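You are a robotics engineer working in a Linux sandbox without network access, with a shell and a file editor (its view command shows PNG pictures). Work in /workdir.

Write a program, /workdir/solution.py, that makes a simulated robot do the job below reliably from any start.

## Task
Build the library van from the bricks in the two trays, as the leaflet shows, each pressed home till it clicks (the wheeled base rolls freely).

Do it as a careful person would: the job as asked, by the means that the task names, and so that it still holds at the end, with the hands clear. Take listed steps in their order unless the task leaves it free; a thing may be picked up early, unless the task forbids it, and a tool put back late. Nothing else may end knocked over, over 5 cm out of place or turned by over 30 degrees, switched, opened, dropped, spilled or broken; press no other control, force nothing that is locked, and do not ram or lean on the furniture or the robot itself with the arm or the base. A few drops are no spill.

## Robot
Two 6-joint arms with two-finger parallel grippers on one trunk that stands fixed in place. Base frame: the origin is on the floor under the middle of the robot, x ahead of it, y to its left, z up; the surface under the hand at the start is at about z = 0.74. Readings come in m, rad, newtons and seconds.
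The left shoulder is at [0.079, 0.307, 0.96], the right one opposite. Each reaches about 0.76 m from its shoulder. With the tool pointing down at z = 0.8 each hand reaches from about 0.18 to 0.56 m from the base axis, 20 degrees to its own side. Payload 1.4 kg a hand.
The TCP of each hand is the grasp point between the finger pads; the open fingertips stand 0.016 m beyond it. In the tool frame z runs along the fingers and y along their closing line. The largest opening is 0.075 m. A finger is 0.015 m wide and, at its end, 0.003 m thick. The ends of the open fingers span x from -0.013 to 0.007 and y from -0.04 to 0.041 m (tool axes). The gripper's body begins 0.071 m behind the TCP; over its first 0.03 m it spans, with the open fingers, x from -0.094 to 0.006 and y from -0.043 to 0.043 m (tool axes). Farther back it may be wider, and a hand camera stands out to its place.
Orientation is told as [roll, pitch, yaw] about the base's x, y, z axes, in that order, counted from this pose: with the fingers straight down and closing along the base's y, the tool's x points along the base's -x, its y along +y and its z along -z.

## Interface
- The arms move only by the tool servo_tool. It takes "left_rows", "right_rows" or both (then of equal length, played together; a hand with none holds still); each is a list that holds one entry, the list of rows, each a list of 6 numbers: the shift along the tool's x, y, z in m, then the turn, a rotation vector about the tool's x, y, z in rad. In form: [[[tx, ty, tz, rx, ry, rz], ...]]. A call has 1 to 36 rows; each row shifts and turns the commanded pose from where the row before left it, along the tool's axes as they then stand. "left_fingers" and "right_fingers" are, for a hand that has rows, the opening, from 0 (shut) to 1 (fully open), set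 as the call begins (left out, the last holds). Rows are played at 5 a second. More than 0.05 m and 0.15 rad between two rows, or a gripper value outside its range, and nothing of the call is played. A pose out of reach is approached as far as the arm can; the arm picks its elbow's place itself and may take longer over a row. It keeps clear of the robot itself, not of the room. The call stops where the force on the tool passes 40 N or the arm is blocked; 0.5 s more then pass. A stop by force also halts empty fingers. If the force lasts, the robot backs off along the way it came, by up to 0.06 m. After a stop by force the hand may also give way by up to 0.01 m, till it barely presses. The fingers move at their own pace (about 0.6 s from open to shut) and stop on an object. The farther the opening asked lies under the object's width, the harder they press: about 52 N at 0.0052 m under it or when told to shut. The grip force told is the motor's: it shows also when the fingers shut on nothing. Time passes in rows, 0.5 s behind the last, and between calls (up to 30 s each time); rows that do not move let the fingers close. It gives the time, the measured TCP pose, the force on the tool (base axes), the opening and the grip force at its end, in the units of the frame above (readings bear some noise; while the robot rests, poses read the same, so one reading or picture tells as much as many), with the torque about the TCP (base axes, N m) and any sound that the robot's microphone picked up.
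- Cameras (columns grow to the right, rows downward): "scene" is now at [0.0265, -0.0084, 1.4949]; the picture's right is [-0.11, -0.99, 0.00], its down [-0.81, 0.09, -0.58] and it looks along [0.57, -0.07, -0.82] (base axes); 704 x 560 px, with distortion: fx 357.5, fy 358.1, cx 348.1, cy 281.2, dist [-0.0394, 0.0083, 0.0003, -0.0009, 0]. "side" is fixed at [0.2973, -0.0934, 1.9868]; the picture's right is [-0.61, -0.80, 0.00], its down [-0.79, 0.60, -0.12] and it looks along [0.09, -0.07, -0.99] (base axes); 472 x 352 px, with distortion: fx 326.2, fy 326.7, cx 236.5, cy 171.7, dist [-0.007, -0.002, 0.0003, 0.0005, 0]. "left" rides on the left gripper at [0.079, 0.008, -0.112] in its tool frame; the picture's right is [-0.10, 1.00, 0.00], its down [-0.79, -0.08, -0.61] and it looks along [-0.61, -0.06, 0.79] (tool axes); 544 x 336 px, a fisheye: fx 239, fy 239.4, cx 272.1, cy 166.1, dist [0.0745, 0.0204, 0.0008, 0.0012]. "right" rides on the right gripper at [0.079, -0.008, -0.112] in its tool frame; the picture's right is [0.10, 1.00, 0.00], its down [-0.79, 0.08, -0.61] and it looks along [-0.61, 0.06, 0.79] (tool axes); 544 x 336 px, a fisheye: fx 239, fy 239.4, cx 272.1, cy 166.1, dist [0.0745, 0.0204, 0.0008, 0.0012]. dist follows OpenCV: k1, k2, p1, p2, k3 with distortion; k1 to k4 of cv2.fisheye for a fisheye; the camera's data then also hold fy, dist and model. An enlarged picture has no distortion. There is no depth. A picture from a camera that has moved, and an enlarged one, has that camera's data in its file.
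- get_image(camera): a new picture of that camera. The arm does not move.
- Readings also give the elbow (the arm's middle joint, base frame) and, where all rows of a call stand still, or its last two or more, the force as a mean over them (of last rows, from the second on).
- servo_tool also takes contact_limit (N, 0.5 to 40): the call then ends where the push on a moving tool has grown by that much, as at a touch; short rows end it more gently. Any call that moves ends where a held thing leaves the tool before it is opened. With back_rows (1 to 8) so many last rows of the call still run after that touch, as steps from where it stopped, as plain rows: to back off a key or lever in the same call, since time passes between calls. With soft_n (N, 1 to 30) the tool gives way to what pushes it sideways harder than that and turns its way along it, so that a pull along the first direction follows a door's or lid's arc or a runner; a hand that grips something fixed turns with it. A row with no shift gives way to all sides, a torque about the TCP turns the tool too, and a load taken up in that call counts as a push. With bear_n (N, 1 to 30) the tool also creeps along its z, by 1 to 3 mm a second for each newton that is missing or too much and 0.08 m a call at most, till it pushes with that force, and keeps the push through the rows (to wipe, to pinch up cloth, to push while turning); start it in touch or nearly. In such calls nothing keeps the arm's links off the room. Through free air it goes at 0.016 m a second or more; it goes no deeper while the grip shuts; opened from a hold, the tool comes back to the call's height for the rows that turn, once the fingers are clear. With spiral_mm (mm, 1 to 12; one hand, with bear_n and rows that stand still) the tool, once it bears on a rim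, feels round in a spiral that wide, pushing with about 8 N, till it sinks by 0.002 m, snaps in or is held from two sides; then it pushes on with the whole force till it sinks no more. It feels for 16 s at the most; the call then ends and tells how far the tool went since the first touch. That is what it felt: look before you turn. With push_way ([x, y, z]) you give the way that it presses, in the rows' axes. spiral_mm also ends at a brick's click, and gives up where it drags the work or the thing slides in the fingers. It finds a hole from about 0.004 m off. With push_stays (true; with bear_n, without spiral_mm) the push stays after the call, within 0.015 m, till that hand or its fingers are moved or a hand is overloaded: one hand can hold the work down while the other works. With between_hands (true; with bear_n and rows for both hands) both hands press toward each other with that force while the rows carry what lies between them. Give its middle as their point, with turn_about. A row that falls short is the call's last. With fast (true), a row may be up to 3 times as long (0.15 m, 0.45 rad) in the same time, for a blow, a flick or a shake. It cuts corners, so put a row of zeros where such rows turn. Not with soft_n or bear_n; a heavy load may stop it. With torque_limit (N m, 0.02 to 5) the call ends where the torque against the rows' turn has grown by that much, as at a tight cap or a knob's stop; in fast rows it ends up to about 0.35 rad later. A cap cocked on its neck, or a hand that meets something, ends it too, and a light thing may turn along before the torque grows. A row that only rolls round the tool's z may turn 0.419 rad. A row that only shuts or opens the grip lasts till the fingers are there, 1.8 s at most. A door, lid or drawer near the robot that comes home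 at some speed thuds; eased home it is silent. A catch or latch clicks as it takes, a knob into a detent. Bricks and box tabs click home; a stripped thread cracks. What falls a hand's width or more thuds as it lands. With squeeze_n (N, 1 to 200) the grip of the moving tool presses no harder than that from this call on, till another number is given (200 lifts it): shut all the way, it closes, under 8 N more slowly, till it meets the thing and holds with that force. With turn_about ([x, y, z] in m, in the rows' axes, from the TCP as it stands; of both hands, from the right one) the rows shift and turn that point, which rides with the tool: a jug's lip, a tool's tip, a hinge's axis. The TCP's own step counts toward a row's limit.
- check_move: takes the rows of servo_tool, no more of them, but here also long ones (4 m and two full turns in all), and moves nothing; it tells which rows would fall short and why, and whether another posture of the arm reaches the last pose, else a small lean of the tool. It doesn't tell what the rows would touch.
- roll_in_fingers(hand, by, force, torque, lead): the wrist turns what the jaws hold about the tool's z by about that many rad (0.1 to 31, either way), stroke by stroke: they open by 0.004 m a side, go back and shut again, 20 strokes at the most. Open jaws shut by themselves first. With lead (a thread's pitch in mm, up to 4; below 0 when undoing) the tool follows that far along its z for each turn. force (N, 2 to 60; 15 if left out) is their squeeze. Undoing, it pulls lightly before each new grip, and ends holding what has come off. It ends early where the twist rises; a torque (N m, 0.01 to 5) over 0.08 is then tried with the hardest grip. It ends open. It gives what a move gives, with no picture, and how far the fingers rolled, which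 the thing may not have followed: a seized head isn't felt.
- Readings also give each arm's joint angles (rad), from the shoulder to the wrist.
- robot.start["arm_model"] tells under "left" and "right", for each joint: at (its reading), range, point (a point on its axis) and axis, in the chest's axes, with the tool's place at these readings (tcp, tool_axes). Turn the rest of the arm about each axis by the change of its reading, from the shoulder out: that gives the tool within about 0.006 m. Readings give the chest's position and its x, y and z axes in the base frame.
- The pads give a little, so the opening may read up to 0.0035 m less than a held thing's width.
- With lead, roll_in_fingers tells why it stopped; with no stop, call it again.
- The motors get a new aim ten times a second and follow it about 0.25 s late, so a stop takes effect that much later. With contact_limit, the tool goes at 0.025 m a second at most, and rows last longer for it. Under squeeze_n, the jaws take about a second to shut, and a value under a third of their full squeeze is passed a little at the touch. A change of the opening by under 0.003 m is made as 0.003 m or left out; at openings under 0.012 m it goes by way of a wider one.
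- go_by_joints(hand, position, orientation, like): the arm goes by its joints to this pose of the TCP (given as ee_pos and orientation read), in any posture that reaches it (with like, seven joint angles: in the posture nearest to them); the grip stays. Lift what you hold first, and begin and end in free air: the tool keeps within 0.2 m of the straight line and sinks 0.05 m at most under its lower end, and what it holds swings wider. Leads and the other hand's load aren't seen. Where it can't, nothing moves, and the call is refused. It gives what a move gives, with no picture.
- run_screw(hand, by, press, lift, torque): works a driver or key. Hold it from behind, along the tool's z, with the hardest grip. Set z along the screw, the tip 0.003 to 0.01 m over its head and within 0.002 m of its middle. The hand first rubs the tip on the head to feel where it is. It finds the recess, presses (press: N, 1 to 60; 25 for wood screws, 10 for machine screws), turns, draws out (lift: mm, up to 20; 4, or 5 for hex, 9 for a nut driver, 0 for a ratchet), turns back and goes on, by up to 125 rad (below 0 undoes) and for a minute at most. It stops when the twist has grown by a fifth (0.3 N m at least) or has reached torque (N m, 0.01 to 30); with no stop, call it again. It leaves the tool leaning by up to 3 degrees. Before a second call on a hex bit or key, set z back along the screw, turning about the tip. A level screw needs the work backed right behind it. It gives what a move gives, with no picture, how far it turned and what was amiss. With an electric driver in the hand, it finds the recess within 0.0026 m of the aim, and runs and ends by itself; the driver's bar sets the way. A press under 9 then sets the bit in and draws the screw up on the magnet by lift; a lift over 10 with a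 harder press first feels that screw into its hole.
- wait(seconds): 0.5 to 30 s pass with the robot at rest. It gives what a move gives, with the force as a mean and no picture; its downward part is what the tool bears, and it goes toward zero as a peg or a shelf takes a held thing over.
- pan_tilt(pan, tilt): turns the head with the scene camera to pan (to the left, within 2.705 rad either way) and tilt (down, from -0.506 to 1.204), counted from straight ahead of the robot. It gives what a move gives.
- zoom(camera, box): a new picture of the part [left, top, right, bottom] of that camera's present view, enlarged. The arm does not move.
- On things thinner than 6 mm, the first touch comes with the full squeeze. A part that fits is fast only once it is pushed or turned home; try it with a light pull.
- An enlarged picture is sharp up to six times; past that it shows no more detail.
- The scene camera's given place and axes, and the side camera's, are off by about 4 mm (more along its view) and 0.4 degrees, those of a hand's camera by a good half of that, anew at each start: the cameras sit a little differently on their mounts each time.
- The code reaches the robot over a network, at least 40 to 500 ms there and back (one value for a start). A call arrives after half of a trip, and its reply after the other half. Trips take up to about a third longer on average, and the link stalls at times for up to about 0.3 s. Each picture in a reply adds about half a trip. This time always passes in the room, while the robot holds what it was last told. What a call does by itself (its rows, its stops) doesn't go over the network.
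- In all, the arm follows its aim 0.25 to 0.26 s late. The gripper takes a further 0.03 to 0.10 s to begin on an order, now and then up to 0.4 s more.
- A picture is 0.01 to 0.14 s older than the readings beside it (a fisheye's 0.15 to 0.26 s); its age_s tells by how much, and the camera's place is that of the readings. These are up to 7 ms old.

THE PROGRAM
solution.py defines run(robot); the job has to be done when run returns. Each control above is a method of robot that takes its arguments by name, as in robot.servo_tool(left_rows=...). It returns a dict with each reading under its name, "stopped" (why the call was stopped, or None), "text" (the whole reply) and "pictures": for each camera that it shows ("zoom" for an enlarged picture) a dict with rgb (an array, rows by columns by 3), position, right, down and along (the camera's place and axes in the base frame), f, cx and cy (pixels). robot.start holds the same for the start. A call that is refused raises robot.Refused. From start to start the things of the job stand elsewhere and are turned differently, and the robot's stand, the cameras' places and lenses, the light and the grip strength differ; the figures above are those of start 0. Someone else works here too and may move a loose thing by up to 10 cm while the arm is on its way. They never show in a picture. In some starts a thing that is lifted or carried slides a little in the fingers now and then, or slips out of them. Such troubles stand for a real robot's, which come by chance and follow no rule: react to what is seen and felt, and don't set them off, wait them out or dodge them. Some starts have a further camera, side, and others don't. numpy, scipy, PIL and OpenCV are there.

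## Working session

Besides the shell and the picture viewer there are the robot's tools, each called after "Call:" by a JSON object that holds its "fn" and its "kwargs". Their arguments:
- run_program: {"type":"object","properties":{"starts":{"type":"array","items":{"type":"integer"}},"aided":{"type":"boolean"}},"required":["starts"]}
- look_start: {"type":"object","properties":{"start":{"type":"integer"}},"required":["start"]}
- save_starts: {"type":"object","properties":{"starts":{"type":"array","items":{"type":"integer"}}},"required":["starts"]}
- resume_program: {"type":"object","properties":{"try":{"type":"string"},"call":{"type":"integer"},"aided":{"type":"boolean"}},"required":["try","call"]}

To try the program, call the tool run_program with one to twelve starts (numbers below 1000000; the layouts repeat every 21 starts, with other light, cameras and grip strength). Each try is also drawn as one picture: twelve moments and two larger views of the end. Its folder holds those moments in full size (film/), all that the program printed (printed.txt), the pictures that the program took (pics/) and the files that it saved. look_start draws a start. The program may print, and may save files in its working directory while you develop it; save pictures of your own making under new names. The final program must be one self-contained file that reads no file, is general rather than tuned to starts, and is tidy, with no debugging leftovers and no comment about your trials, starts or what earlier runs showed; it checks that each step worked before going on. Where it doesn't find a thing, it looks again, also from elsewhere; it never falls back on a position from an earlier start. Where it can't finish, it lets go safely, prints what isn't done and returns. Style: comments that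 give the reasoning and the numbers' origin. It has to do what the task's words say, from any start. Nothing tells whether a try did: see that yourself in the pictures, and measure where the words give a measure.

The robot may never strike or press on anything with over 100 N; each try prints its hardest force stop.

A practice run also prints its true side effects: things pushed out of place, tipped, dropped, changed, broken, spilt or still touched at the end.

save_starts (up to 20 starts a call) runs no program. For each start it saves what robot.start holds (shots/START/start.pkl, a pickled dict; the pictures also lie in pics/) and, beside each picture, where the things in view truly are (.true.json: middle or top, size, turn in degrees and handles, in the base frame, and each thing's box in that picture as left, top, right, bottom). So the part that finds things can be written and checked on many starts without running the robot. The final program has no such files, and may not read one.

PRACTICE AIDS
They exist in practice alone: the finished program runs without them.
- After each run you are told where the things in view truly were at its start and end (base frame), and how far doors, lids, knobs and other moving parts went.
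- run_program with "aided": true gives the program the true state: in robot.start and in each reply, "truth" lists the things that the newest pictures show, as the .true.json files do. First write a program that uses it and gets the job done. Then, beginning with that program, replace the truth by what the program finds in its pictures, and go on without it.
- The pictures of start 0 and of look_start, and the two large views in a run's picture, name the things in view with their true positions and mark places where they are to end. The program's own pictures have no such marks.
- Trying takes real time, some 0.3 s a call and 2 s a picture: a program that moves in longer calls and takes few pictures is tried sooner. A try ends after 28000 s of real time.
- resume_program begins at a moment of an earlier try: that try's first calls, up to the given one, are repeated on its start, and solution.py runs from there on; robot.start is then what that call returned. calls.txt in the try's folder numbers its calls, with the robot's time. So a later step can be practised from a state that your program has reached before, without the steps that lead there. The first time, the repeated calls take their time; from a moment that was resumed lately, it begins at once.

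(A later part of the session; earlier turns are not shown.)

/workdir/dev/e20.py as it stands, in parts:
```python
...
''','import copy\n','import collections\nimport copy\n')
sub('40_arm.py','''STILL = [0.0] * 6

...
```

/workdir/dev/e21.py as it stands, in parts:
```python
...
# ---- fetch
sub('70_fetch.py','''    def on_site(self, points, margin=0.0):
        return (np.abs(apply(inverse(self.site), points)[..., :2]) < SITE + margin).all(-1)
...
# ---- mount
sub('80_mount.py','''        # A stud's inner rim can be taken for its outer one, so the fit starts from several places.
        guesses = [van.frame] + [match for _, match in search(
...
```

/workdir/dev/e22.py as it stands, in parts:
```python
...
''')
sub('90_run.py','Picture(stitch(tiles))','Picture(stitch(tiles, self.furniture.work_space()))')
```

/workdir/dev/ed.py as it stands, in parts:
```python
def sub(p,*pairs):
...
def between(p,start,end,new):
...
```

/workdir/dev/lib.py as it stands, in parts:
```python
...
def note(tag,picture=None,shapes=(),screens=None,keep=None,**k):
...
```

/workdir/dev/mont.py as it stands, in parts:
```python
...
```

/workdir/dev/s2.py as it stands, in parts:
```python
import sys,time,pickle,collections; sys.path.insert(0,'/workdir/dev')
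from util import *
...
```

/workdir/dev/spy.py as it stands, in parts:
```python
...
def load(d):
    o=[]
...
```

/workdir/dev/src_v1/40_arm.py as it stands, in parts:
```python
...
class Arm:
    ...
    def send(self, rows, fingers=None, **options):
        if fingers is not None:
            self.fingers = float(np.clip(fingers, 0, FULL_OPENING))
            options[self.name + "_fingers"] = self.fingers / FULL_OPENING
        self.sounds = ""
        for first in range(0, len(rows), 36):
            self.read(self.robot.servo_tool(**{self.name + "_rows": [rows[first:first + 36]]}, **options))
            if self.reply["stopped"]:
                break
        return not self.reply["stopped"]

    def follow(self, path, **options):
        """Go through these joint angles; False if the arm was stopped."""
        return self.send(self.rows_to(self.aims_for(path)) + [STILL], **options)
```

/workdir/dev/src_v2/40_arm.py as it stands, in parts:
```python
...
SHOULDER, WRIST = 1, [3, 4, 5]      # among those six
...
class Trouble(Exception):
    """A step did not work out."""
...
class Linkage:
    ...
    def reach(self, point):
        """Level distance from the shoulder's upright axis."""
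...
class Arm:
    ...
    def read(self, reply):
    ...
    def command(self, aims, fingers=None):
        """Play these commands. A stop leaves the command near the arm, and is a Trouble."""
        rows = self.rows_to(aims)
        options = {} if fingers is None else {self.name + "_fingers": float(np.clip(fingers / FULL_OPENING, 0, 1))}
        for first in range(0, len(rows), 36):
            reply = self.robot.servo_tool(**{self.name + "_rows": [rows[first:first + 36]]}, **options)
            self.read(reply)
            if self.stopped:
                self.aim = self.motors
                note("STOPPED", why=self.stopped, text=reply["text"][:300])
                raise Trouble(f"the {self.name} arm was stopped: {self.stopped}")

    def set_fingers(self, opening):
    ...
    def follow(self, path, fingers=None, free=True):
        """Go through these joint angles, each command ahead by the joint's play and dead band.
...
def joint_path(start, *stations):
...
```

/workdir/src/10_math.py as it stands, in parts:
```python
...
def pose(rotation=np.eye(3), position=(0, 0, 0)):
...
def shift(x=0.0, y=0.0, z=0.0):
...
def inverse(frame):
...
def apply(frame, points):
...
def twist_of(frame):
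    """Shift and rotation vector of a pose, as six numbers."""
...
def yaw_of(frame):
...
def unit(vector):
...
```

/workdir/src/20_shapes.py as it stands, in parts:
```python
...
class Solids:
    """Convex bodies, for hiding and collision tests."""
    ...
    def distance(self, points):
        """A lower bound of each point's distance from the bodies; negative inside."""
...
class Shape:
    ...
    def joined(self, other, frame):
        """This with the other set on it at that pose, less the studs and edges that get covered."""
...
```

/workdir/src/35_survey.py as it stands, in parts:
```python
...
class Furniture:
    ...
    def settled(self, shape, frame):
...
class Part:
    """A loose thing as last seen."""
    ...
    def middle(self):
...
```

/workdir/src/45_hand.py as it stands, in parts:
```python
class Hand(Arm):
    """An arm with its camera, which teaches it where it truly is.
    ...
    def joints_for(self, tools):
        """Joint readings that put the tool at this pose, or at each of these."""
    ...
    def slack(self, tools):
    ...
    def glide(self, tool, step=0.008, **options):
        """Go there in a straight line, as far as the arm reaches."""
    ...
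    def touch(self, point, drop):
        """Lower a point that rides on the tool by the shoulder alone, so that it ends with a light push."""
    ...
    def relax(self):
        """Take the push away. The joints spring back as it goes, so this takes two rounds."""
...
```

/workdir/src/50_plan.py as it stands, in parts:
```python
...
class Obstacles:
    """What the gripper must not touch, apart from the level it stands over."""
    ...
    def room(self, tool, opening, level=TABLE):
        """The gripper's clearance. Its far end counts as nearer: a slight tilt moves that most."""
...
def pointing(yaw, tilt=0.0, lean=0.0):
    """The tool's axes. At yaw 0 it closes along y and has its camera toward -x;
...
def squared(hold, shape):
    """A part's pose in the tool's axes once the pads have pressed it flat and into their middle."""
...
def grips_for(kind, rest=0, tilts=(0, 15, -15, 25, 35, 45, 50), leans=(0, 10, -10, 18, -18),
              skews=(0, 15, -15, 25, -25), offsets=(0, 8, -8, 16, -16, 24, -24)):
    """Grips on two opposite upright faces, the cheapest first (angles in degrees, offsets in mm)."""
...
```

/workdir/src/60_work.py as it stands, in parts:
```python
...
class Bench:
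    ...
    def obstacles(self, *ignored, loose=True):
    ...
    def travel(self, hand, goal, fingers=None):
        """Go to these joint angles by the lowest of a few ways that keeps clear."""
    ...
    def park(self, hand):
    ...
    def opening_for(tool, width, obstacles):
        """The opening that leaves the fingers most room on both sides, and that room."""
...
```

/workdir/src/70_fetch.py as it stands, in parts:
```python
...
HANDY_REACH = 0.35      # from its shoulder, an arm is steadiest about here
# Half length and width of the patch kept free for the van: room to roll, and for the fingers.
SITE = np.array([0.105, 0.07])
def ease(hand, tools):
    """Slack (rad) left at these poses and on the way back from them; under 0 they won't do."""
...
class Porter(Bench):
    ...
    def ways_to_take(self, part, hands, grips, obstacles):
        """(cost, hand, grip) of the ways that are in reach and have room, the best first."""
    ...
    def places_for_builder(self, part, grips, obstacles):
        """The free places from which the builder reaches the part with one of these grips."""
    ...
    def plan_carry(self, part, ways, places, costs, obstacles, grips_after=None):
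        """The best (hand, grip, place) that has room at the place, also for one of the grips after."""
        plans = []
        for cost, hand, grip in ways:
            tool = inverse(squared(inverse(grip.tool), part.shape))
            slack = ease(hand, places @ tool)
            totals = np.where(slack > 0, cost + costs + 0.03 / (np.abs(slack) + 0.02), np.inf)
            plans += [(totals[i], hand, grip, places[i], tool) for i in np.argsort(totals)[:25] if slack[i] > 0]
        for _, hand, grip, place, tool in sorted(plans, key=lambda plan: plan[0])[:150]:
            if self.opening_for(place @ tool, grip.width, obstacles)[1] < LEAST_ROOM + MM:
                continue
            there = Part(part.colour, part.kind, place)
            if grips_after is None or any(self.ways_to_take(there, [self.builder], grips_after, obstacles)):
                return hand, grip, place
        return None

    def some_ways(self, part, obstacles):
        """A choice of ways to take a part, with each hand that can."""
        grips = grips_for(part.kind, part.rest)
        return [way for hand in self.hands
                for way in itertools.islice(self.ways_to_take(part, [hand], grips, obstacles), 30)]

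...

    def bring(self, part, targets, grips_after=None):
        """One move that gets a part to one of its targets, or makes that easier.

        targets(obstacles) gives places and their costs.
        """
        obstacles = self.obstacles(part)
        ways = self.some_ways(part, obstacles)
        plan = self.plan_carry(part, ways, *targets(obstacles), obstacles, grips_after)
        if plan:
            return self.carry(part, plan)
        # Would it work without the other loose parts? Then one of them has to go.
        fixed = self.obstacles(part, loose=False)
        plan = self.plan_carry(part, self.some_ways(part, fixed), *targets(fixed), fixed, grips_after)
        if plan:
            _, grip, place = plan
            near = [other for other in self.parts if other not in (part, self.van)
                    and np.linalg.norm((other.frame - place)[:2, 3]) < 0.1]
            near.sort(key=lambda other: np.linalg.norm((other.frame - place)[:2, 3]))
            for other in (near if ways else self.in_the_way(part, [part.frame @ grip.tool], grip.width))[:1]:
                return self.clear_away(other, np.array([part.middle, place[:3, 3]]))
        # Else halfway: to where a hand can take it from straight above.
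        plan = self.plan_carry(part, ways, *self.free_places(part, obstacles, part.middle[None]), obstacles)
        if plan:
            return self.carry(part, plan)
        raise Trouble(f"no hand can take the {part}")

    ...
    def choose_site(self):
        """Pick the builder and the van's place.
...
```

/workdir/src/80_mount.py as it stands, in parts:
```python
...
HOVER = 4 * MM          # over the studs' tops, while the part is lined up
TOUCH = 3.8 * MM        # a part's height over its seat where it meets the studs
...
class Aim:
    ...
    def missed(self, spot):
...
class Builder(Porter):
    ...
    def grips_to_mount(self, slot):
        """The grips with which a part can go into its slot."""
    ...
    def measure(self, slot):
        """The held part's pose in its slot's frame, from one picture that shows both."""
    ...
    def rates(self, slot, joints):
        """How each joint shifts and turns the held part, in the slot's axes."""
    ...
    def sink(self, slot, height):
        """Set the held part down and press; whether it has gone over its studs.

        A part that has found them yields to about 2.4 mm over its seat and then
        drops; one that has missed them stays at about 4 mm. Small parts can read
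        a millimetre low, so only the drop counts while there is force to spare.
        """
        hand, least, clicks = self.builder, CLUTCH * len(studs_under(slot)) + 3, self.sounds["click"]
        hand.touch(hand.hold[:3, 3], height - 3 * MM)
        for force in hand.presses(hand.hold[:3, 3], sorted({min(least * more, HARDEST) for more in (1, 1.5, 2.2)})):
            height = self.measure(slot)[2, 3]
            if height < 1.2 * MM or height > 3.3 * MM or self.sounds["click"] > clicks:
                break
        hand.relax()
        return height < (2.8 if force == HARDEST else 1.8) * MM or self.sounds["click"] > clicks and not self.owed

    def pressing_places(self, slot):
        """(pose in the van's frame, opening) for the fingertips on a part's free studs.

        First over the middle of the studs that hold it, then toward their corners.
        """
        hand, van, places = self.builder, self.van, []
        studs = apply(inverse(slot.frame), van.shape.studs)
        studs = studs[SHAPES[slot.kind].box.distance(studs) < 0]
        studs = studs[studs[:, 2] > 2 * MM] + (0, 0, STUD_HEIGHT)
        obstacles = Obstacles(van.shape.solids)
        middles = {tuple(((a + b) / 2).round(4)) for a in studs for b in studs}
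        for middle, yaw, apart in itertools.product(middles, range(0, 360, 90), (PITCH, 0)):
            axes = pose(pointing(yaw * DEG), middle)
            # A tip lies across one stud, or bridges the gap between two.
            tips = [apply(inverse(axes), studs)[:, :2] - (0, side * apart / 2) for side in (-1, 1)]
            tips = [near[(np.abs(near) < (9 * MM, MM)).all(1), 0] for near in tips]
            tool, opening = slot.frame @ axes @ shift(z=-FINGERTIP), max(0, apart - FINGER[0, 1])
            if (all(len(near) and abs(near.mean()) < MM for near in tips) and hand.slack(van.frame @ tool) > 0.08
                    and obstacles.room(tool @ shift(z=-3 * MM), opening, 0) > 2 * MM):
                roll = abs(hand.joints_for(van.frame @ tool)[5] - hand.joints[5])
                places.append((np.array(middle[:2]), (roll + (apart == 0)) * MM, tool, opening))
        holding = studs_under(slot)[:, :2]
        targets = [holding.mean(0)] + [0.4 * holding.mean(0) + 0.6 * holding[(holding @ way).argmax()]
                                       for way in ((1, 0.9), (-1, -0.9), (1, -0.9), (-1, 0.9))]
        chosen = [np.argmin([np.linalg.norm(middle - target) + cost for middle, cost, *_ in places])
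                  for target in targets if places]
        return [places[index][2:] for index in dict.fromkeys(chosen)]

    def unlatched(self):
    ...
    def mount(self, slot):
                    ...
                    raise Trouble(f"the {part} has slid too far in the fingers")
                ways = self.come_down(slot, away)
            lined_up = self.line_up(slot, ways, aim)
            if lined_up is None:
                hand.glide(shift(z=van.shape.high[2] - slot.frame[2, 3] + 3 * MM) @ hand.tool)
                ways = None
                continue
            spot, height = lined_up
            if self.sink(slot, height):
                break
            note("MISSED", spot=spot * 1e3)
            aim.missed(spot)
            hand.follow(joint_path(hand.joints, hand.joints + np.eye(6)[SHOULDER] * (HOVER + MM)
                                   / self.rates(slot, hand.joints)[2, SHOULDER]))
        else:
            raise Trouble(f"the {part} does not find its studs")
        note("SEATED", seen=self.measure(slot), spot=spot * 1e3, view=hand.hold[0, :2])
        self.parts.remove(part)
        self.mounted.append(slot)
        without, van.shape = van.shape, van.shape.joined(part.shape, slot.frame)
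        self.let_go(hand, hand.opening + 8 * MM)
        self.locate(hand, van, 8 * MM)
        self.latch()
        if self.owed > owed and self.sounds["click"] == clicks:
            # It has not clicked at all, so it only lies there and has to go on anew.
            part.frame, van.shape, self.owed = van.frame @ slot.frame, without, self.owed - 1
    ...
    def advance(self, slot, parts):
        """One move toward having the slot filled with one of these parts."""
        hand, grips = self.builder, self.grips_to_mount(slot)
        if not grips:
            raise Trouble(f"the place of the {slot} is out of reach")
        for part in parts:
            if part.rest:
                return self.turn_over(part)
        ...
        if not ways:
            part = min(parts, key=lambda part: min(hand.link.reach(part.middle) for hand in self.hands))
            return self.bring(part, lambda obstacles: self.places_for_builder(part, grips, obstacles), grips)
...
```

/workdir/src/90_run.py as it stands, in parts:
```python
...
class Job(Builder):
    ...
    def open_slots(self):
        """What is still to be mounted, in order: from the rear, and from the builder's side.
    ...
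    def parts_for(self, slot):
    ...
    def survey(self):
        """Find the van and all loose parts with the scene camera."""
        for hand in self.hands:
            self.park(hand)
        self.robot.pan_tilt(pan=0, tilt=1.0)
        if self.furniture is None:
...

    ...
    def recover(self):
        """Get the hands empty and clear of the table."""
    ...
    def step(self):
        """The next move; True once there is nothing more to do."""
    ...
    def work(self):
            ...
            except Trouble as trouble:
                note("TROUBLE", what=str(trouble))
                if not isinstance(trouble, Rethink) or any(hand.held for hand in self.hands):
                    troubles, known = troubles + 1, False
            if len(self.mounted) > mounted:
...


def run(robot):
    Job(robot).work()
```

```bash
cd /workdir; cat > dev/dry.py <<'EOF'
import sys,time,pickle; sys.path.insert(0,'/workdir/dev')
from util import *
import lib
os.chdir('/tmp')
class R: pass
class Dry(Job):
    def pick(s,hand,part,grip):
        hand.held,hand.hold,hand.opening=part,squared(inverse(grip.tool),part.shape),grip.width
        s.log.append('%s:%s%s'%(hand.name[0].upper(),part.colour[:2],part.kind[0]+part.kind[-3::2])+('(%.1f r%.2f)'%(grip.cost,hand.link.reach(part.middle)) if grip.cost>2.5 else ''))
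    def put_down(s,hand,frame):
        hand.held.frame=s.furniture.settled(hand.held.shape,frame);hand.held=None;s.log[-1]+='>'
    def mount(s,slot):
        p=s.builder.held;s.builder.held=None;s.parts.remove(p);s.mounted.append(slot);s.van.shape=s.van.shape.joined(p.shape,slot.frame);s.sounds['click']+=1
        if not s.pressing_places(slot): s.log[-1]+='[nopress]'
        s.log[-1]+='*'
    def listen(s): return True
for n in sys.argv[1:]:
    r=R();r.start=pickle.load(open(f'/workdir/shots/{int(n)%21}/start.pkl','rb'));j=Dry(r);j.log=[];t=time.time()
    j.furniture,j.parts=pickle.load(open(f'/workdir/dev/surveys/{n}.pkl','rb'));j.van=j.parts[0]
    for p in j.parts: p.shape=SHAPES[p.kind]
    j.choose_site()
    try:
        for i in range(80):
            if j.step(): break
    except Trouble as e: j.log.append('!!'+str(e))
    print(n,j.builder.name,'moves',len(j.log),'mounted',len(j.mounted),'%.0fs'%(time.time()-t),' '.join(x for x in j.log if '(' in x or '!' in x or '[' in x),flush=True)
    if len(j.mounted)<20: print('   ',' '.join(j.log[-12:]))
EOF
export OMP_NUM_THREADS=1 OPENBLAS_NUM_THREADS=1; ls dev/surveys
(python dev/dry.py 0 1 2 3 5 6 7 8 25 > /tmp/a.txt 2>&1) & python dev/dry.py 31 32 33 35 36 37 38 39 40 > /tmp/b.txt 2>&1; wait; cat /tmp/a.txt /tmp/b.txt
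```

```text
0.pkl
1.pkl
2.pkl
25.pkl
3.pkl
31.pkl
32.pkl
33.pkl
35.pkl
36.pkl
37.pkl
38.pkl
39.pkl
40.pkl
5.pkl
6.pkl
7.pkl
8.pkl
0 right moves 34 mounted 20 21s R:tep24(2.5 r0.40)* R:tep24(2.8 r0.42)*
1 right moves 35 mounted 20 20s L:yeb12(3.5 r0.65)> R:tep24(2.5 r0.38)* R:tep24(2.8 r0.42)*
2 left moves 34 mounted 20 23s L:tep24(2.5 r0.36)* L:tep24(2.8 r0.36)*
3 right moves 34 mounted 20 24s R:tep24(2.5 r0.40)* R:tep24(2.8 r0.40)*
5 left moves 33 mounted 20 17s L:tep24(2.5 r0.36)* L:tep24(2.8 r0.46)*
6 left moves 8 mounted 2 10s !!no hand can take the teal brick 2x4
    L:grb12> L:orr11> L:blbae> L:teb24> L:teb24* R:teb24> L:teb24* !!no hand can take the teal brick 2x4
7 right moves 34 mounted 20 25s L:yeb12(2.8 r0.57)> R:tep24(2.5 r0.40)* R:tep24(2.8 r0.36)*
8 left moves 40 mounted 20 130s L:whw14(6.7 r0.70)> L:tep24(2.5 r0.41)* L:tep24(5.6 r0.56)> L:tep24(2.8 r0.41)*
25 right moves 35 mounted 20 25s R:tep24(2.5 r0.38)* R:tep24(2.8 r0.38)*
31 left moves 36 mounted 20 19s L:tes24(7.1 r0.66)> R:pub12(3.5 r0.64)> L:tep24(2.5 r0.37)* L:tep24(2.8 r0.49)* L:yes22(3.2 r0.63)>
32 right moves 32 mounted 20 28s L:blb12(3.6 r0.37)> R:tep24(2.5 r0.38)* R:tep24(2.8 r0.38)*
33 right moves 35 mounted 20 18s R:blbae(3.6 r0.60)> R:tep24(2.5 r0.38)* R:tep24(2.8 r0.48)*
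35 right moves 36 mounted 20 27s R:tep24(2.5 r0.43)* R:tep24(2.8 r0.36)*
36 left moves 36 mounted 20 23s L:tep24(2.5 r0.32)* L:tep24(2.8 r0.35)*
37 right moves 35 mounted 19 34s R:tep24(2.5 r0.45)* R:tep24(2.8 r0.51)* !!no hand can take the orange round 1x1
    R:whw12> R:whw12* R:whw14* R:whw14* R:tep24(2.5 r0.45)* R:tep24(2.8 r0.51)* L:whp34> R:whp34* R:yes22* L:yes22> R:yes22* !!no hand can take the orange round 1x1
38 left moves 35 mounted 20 24s L:tep24(2.5 r0.36)* L:tep24(2.8 r0.36)*
39 left moves 33 mounted 20 24s L:tep24(2.5 r0.39)* L:tep24(2.8 r0.38)*
40 right moves 37 mounted 20 27s R:tep24(2.5 r0.38)* R:tep24(2.8 r0.38)*
```

```bash
cd /workdir; cat > dev/t12.py <<'EOF'
import sys;A=sys.argv[1:];sys.argv=sys.argv[:1]
exec(open('/workdir/dev/dry.py').read())
for n in A:
    r=R();r.start=pickle.load(open(f'/workdir/shots/{int(n)%21}/start.pkl','rb'));j=Dry(r);j.log=[];t=time.time()
    j.furniture,j.parts=pickle.load(open(f'/workdir/dev/surveys/{n}.pkl','rb'));j.van=j.parts[0]
    for p in j.parts: p.shape=SHAPES[p.kind]
    j.choose_site()
    try:
        for i in range(80):
            if j.step(): break
    except Trouble as e: print(e)
    slot=j.open_slots()[0]
    for p in j.parts_for(slot):
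        print(p,p.middle,yaw_of(p.frame)/DEG,[h.link.reach(p.middle) for h in j.hands],'site',twist_of(j.site))
        G=grips_for(p.kind);T=p.frame@np.array([g.tool for g in G]);O=j.obstacles(p);F=j.obstacles(p,loose=False)
        for h in j.hands:
            e=ease(h,T);print(h.name,len(G),(e>0).sum(),e.max())
            rs=[(j.opening_for(T[i],G[i].width,F)[1],G[i].cost,e[i]) for i in np.flatnonzero(e>0)]
            print(np.array(sorted(rs)[::-1][:5]).reshape(-1,3)*[1e3,1,1])
        print('ways',len(j.some_ways(p,O)),len(j.some_ways(p,F)),'rim dist',j.furniture.rims.distance(p.middle[None]-[0,0,.005]))
        g=j.grips_to_mount(slot);print('mount grips',len(g),'places',len(j.places_for_builder(p,g,O)[0]))
        print([(str(q),(q.middle-p.middle)[:2]) for q in j.parts if q is not p and np.linalg.norm(q.middle-p.middle)<.13])
EOF
python dev/t12.py 6 37
```

```text
no hand can take the teal brick 2x4
teal brick 2x4 [0.715 0.044 0.752] 102.75703063095294 [np.float64(0.7033773950706712), np.float64(0.7395797105416576)] site [0.4   0.12  0.74  0.    0.    1.084]
left 1552 1 0.023819999805427358
[[-2.317  8.838  0.024]]
right 1552 0 -0.11
[]
ways 0 0 rim dist [0.166]
mount grips 14 places 1054
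[]
no hand can take the orange round 1x1
orange round 1x1 [0.457 0.138 0.758] 0.03005681541373906 [np.float64(0.4284199832585385), np.float64(0.5909088398838509)] site [ 0.39  -0.17   0.74   0.     0.     1.946]
left 840 425 0.6840408925038668
[[7.    5.1   0.414]
 [7.    5.1   0.297]
 [7.    5.1   0.218]
 [7.    5.1   0.093]
 [7.    4.767 0.421]]
right 840 173 0.4880072705403627
[[7.    5.1   0.421]
 [7.    5.1   0.177]
 [7.    4.767 0.376]
 [7.    4.767 0.246]
 [7.    4.433 0.308]]
ways 60 60 rim dist [0.059]
mount grips 1104 places 7903
[]
```

```bash
cd /workdir; cat >> dev/t12.py <<'EOF'
    if n=='37':
        ways=j.some_ways(p,O);places,costs=j.places_for_builder(p,g,O);plans=[]
        print([(round(c,2),h.name) for c,h,_ in ways[::6]])
        for cost,hand,grip in ways:
            tool=inverse(squared(inverse(grip.tool),p.shape));slack=ease(hand,places@tool)
            totals=np.where(slack>0,cost+costs+0.03/(np.abs(slack)+0.02),np.inf)
            plans+=[(totals[i],hand,grip,places[i],tool) for i in np.argsort(totals)[:25] if slack[i]>0]
        for t,hand,grip,place,tool in sorted(plans,key=lambda p:p[0])[:150:12]:
            print(round(t,2),hand.name,place[:3,3],round(yaw_of(place@tool)/DEG),j.opening_for(place@tool,grip.width,O),any(j.ways_to_take(Part(p.colour,p.kind,place),[j.builder],g,O)))
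    else:
        print(j.furniture.leaflet)
        h=j.hands[0];E=Obstacles(Solids())
        for dx in(0,-.012):
          for sk in((0,15,-15,25,-25),(35,-35),(45,-45)):
            G=grips_for(p.kind,0,(35,40,45,48,50),(0,10,-10,18,-18),sk);T=shift(dx)@p.frame@np.array([g.tool for g in G]);e=ease(h,T)
            rs=[(j.opening_for(T[i],G[i].width,F)[1],j.opening_for(T[i],G[i].width,E)[1],G[i].cost,e[i]) for i in np.flatnonzero(e>0)]
            print(dx,sk,len(rs),np.array(sorted(rs)[::-1][:3]).reshape(-1,4)*[1e3,1e3,1,1])
EOF
python dev/t12.py 6 37 | grep -v "^ \[7\|^\[\[7"
```

```text
no hand can take the teal brick 2x4
teal brick 2x4 [0.715 0.044 0.752] 102.75703063095294 [np.float64(0.7033773950706712), np.float64(0.7395797105416576)] site [0.4   0.12  0.74  0.    0.    1.084]
left 1552 1 0.023819999805427358
[[-2.317  8.838  0.024]]
right 1552 0 -0.11
[]
ways 0 0 rim dist [0.166]
mount grips 14 places 1054
[]
[[ 0.813 -0.176]
 [ 0.779  0.264]]
0 (0, 15, -15, 25, -25) 1 [[-2.317 -2.317  8.838  0.024]]
0 (35, -35) 0 []Traceback (most recent call last):
  File "/workdir/dev/t12.py", line 37, in <module>
    G=grips_for(p.kind,0,(35,40,45,48,50),(0,10,-10,18,-18),sk);T=shift(dx)@p.frame@np.array([g.tool for g in G]);e=ease(h,T)
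                                                                  ~~~~~~~~~~~~~~~~~^~~~~~~~~~~~~~~~~~~~~~~~~~~~~~
ValueError: matmul: Input operand 1 has a mismatch in its core dimension 0, with gufunc signature (n?,k),(k,m?)->(n?,m?) (size 0 is different from 4)
```

```bash
cd /workdir; sed -i 's/,(35,-35),(45,-45)):/,(35,-35)):/' dev/t12.py; cat >> dev/t12.py <<'EOF'
        print(h.link.limits.T,h.link.straight,abs(h.link.upper),abs(h.link.fore),h.link.wrist_in_tool,h.link.points)
        for tilt in(30,40,45,50,60,70):
          o=[]
          for yaw in(0,180):
           for off in(0,20,35,50):
            T=np.array([pose(pointing((yaw+off)*DEG,tilt*DEG*(1 if yaw==0 else -1)),(h.link.points[0,0]+r,h.link.points[0,1],TABLE+.008))@shift(z=-FINGERTIP) for r in np.arange(.5,.8,.002)])
            o.append(np.arange(.5,.8,.002)[ease(h,T)>0].max(initial=0))
          print(tilt,np.array(o),E.room(T[0],.05))
EOF
python dev/t12.py 6 37 | grep -v "^ \[7\|^\[\[7" | tail -n +10
```

```text
[[ 0.813 -0.176]
 [ 0.779  0.264]]
0 (0, 15, -15, 25, -25) 1 [[-2.317 -2.317  8.838  0.024]]
0 (35, -35) 0 []
-0.012 (0, 15, -15, 25, -25) 7 [[ 2.959  2.959  8.238  0.055]
 [ 2.951  2.951  8.771  0.096]
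 [-2.293 -2.293  7.238  0.021]]
-0.012 (35, -35) 3 [[5.62  5.62  8.2   0.021]
 [0.138 0.138 7.733 0.053]
 [0.13  0.13  8.267 0.094]]
[[-2.583 -1.536  0.29  -1.536  0.035 -2.059]
 [ 1.26   2.059  2.61   1.536  3.107  2.059]] 0.24007409566149707 0.2639862278823857 0.2523155760758412 [-0.044  0.    -0.166] [[0.06  0.3   0.919]
 [0.075 0.313 0.96 ]
 [0.091 0.326 1.223]
 [0.282 0.49  1.209]
 [0.312 0.516 1.135]
 [0.282 0.49  1.1  ]]
30 [0.622 0.616 0.604 0.588 0.    0.    0.    0.   ] 0.011692463619066023
40 [0.664 0.656 0.638 0.612 0.    0.    0.    0.   ] 0.00644090845444441
45 [0.682 0.674 0.654 0.624 0.    0.    0.    0.   ] -0.0004997474683058911
50 [0.7   0.69  0.67  0.636 0.    0.    0.    0.   ] -0.011635655610455044
60 [0.73  0.718 0.696 0.658 0.    0.    0.    0.   ] -0.03345638795573719
70 [0.752 0.738 0.714 0.676 0.    0.    0.    0.   ] -0.05412535388454215
no hand can take the orange round 1x1
orange round 1x1 [0.457 0.138 0.758] 0.03005681541373906 [np.float64(0.4284199832585385), np.float64(0.5909088398838509)] site [ 0.39  -0.17   0.74   0.     0.     1.946]
left 840 425 0.6840408925038668
right 840 173 0.4880072705403627
ways 60 60 rim dist [0.059]
mount grips 1104 places 7903
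[]
[(np.float64(0.11), 'left'), (np.float64(0.13), 'left'), (np.float64(0.14), 'left'), (np.float64(0.6), 'left'), (np.float64(0.61), 'left'), (np.float64(1.3), 'right'), (np.float64(1.37), 'right'), (np.float64(1.65), 'right'), (np.float64(1.8), 'right'), (np.float64(1.97), 'right')]
-1.07 left [ 0.344 -0.06   0.74 ] -135 (np.float64(0.029068442890109465), 0.0002237291303370005) True
-1.05 left [ 0.344 -0.06   0.74 ] 180 (np.float64(0.0296), -0.008902353667568582) True
-1.04 left [ 0.344 -0.06   0.74 ] 135 (np.float64(0.024068442890109468), -0.00845072138102884) True
-1.04 left [ 0.344 -0.06   0.74 ] 165 (np.float64(0.029068442890109465), -0.00929522995737286) True
-1.04 left [ 0.344 -0.06   0.74 ] 105 (np.float64(0.029599999999999998), -0.0053452299573728684) True
-1.03 left [ 0.344 -0.06   0.74 ] -150 (np.float64(0.0296), -0.0013318625843116959) True
-1.03 left [ 0.344 -0.06   0.74 ] 135 (np.float64(0.024068442890109468), -0.008342600981393526) True
-1.03 left [ 0.344 -0.06   0.74 ] 165 (np.float64(0.029068442890109465), -0.00929522995737286) True
-1.02 left [ 0.344 -0.06   0.74 ] -150 (np.float64(0.0296), -0.0013318625843116959) True
-1.02 left [ 0.344 -0.06   0.74 ] 180 (np.float64(0.0296), -0.008902353667568582) True
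-1.01 left [ 0.344 -0.06   0.74 ] 120 (np.float64(0.0296), -0.0053452299573728684) True
-1.01 left [ 0.344 -0.06   0.74 ] 90 (np.float64(0.029068442890109465), -0.008537969488679268) True
-1.01 left [ 0.344 -0.06   0.74 ] 120 (np.float64(0.0296), -0.0053452299573728684) True
```

```bash
cd /workdir; cat > dev/e23.py <<'EOF'
from ed import *
between('70_fetch.py','''        plans = []
        for cost, hand, grip in ways:''','    def some_ways','''        if not ways or not len(places):
            return None
        tools = [inverse(squared(inverse(grip.tool), part.shape)) for _, _, grip in ways]
        slack = np.array([ease(hand, places @ tool) for (_, hand, _), tool in zip(ways, tools)])
        totals = np.add.outer([cost for cost, _, _ in ways], costs) + 0.03 / (np.abs(slack) + 0.02)
        totals[slack <= 0] = np.inf
        for _ in range(min(200, (slack > 0).sum())):
            way, index = np.unravel_index(totals.argmin(), totals.shape)
            (_, hand, grip), there = ways[way], Part(part.colour, part.kind, places[index])
            if self.opening_for(there.frame @ tools[way], grip.width, obstacles)[1] >= LEAST_ROOM + MM and (
                    grips_after is None or any(self.ways_to_take(there, [self.builder], grips_after, obstacles))):
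                return hand, grip, there.frame
            # What is in the way there may well be in the way of the neighbouring plans.
            totals += 0.2 * (np.linalg.norm((places - there.frame)[:, :2, 3], axis=1) < 0.02)
            totals[way, index] = np.inf
        return None

''')
sub('70_fetch.py','''        ways = self.some_ways(part, obstacles)
        plan = self.plan_carry(part, ways, *targets(obstacles), obstacles, grips_after)
''','''        ways = self.some_ways(part, obstacles)
        if self.nearest_hand(part).link.reach(part.middle) > FAR and all(cost > AWKWARD for cost, _, _ in ways):
            if self.pull_nearer(part, obstacles):
                return None
        plan = self.plan_carry(part, ways, *targets(obstacles), obstacles, grips_after)
''',
'''    def bring(self, part, targets''','''    def nearest_hand(self, part):
        return min(self.hands, key=lambda hand: hand.link.reach(part.middle))

    def pull_nearer(self, part, obstacles):
        """Slide a part toward the shoulder with the shut fingertips on its top; False if there is no room.

        Up there the tool can tilt more than beside the part, and so it reaches farther.
        """
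        hand = self.nearest_hand(part)
        outward = unit((part.middle - hand.link.points[0]) * (1, 1, 0))
        pull = shift(*-PULL * outward)
        corners = apply(part.frame, part.shape.corners)
        top = corners[corners[:, 2] > corners[:, 2].max() - MM]
        for share, tilt in itertools.product((0, 0.3, 0.6), (40, 44, 48, 52)):
            spot = top.mean(0) + share * (top[(top @ outward).argmin()] - top.mean(0))
            tool = pose(pointing(math.atan2(outward[1], outward[0]), tilt * DEG), spot) @ shift(z=-FINGERTIP)
            if ease(hand, shift(*5 * MM * outward) @ tool) > 0 and obstacles.room(tool, 0) > LEAST_ROOM:
                break
        else:
            return False
        if part.rest or part.kind.startswith("window") or obstacles.distance(apply(pull, corners)).min() < 0:
            return False    # it would roll, tip over or get caught
        note("PULL", hand=hand.name, part=str(part), share=share, tilt=tilt)
        on_part = inverse(part.frame) @ tool
        self.travel(hand, hand.joints_for(shift(z=0.015) @ tool @ shift(z=-0.04)), FULL_OPENING)
        for reach in (0.015, 5 * MM):
            self.locate(hand, part, reach)
            hand.glide(shift(z=0.015) @ part.frame @ on_part @ shift(z=-0.01))
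        hand.set_fingers(0)
        tool = part.frame @ on_part
        hand.glide(shift(z=0.012) @ tool)
        hand.glide(tool, step=0.003, free=False)
        note("  on it", miss=inverse(tool) @ hand.tool, force=hand.force)
        hand.glide(pull @ tool, step=0.004, free=False)
        note("  pulled", miss=inverse(pull @ tool) @ hand.tool, force=hand.force)
        hand.glide(shift(z=0.03) @ hand.tool)
        hand.set_fingers(FULL_OPENING)
        part.frame, part.seen_as = pull @ part.frame, None
        self.locate(hand, part, 0.025)
        return True

    def bring(self, part, targets''',
'''# Half length and width of the patch''','''FAR, PULL = 0.62, 0.045     # past this reach only tilted grips are left; how far such a part is pulled in
AWKWARD = 6.5           # a grip that costs more is tilted, leaning and skewed all at once, or has failed
# Half length and width of the patch''')
sub('80_mount.py','''min(hand.link.reach(part.middle) for hand in self.hands))''','''self.nearest_hand(part).link.reach(part.middle))''',
'''            if self.sink(slot, height):
                break
            note("MISSED", spot=spot * 1e3)
            aim.missed(spot)
            hand.follow(joint_path(hand.joints, hand.joints + np.eye(6)[SHOULDER] * (HOVER + MM)
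                                   / self.rates(slot, hand.joints)[2, SHOULDER]))
        else:
            raise Trouble(f"the {part} does not find its studs")
        note("SEATED", seen=self.measure(slot), spot=spot * 1e3, view=hand.hold[0, :2])
''','''            if self.sink(slot, height) or not self.lift_off(slot):
                break
            note("MISSED", spot=spot * 1e3)
            aim.missed(spot)
        else:
            raise Trouble(f"the {part} does not find its studs")
        with contextlib.suppress(Trouble):      # the arm has sprung back, so the van's place is read anew
            self.measure(slot)
        note("SEATED", spot=spot * 1e3, view=hand.hold[0, :2])
''',
'''            height = self.measure(slot)[2, 3]
            if height < 1.2''','''            try:
                height = self.measure(slot)[2, 3]
            except Trouble:     # lifting it might lift the van, so it is left there for the click to decide
                height = 0
            if height < 1.2''',
'''    def pressing_places(self, slot):''','''    def lift_off(self, slot):
        """Raise a part that seems to have missed its studs; False if it is on them after all."""
        hand = self.builder
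        lift = np.eye(6)[SHOULDER] * (HOVER + MM) / self.rates(slot, hand.joints)[2, SHOULDER]
        hand.follow(joint_path(hand.joints, hand.joints + lift))
        if self.measure(slot)[2, 3] > TOUCH - MM:
            return True
        note("STUCK")
        hand.touch(hand.hold[:3, 3], HOVER + MM)
        hand.relax()
        return False

    def pressing_places(self, slot):''')
sub('40_arm.py','''            reply = self.robot.servo_tool(**{self.name + "_rows": [rows[first:first + 36]]}, **options)
            self.read(reply)
            if self.stopped:
                self.aim = self.motors
                note("STOPPED", why=self.stopped, text=reply["text"][:300])
''','''            try:
                self.read(self.robot.servo_tool(**{self.name + "_rows": [rows[first:first + 36]]}, **options))
            except self.robot.Refused as refusal:
                self.stopped = str(refusal)
            if self.stopped:
                self.aim = self.motors
                note("STOPPED", why=self.stopped)
''')
between('90_run.py','''        for hand in self.hands:
            self.park(hand)
        for slot in self.open_slots():''','def run(','''        self.finish()

    def finish(self):
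        """Leave the hands empty and clear, and tell what is not done."""
        for _ in range(3):
            with contextlib.suppress(Trouble):
                self.recover()
                for hand in self.hands:
                    self.park(hand)
                break
        for slot in self.open_slots():
            print(f"Not done: the {slot} is not mounted.")
        if self.unlatched() + self.owed > 0:
            print(f"Not done: {self.unlatched() + self.owed} of the mounted parts have not clicked.")


''')
sub('90_run.py','''                note("TROUBLE", what=str(trouble))
''','''                note("TROUBLE", what=str(trouble))
                print(f"Starting the step anew: {trouble}.")
''')
EOF
python dev/e23.py; python - <<'EOF'
s=open('/workdir/dev/dry.py').read()
s=s.replace("    def listen(s)","""    def travel(s,*a): pass
    def locate(s,h,p,r):
        if r==.025: s.log.append('(PULL %s)'%p)
    def listen(s)""").replace("j=Dry(r);","j=Dry(r);Hand.command=lambda *a,**k:0;")
open('/workdir/dev/dry.py','w').write(s)
EOF
export OMP_NUM_THREADS=1 OPENBLAS_NUM_THREADS=1
(python dev/dry.py 0 1 2 3 5 6 7 8 25 > /tmp/a.txt 2>&1) & python dev/dry.py 31 32 33 35 36 37 38 39 40 > /tmp/b.txt 2>&1; wait; cat /tmp/a.txt /tmp/b.txt | sed 's/[LR]:tep24(2[^ ]*  *r0...)\*//g'; grep PULL /tmp/notes.txt | tail -5
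```

```text
0 right moves 34 mounted 20 23s  
1 right moves 35 mounted 20 20s L:yeb12(3.5 r0.65)>  
2 left moves 34 mounted 20 23s  
3 right moves 34 mounted 20 23s  
5 left moves 33 mounted 20 17s  
6 left moves 37 mounted 20 25s (PULL teal brick 2x4) L:teb24(5.6 r0.66)>  
7 right moves 34 mounted 20 25s L:yeb12(2.8 r0.57)>  
8 left moves 40 mounted 20 24s L:whw14(6.7 r0.70)>  L:tep24(5.6 r0.56)> 
25 right moves 35 mounted 20 23s  
31 left moves 37 mounted 20 22s (PULL teal slope 2x4) R:pub12(3.5 r0.64)>   L:yes22(3.2 r0.63)>
32 right moves 32 mounted 20 28s L:blb12(3.6 r0.37)>  
33 right moves 35 mounted 20 19s R:blbae(3.6 r0.60)>  
35 right moves 36 mounted 20 26s  
36 left moves 36 mounted 20 23s  
37 right moves 36 mounted 20 23s  
38 left moves 35 mounted 20 23s  
39 left moves 33 mounted 20 24s  
40 right moves 37 mounted 20 25s  
0 PULL hand=left part=teal slope 2x4 share=0 tilt=40
0 PULL hand=left part=teal brick 2x4 share=0.3 tilt=52
```

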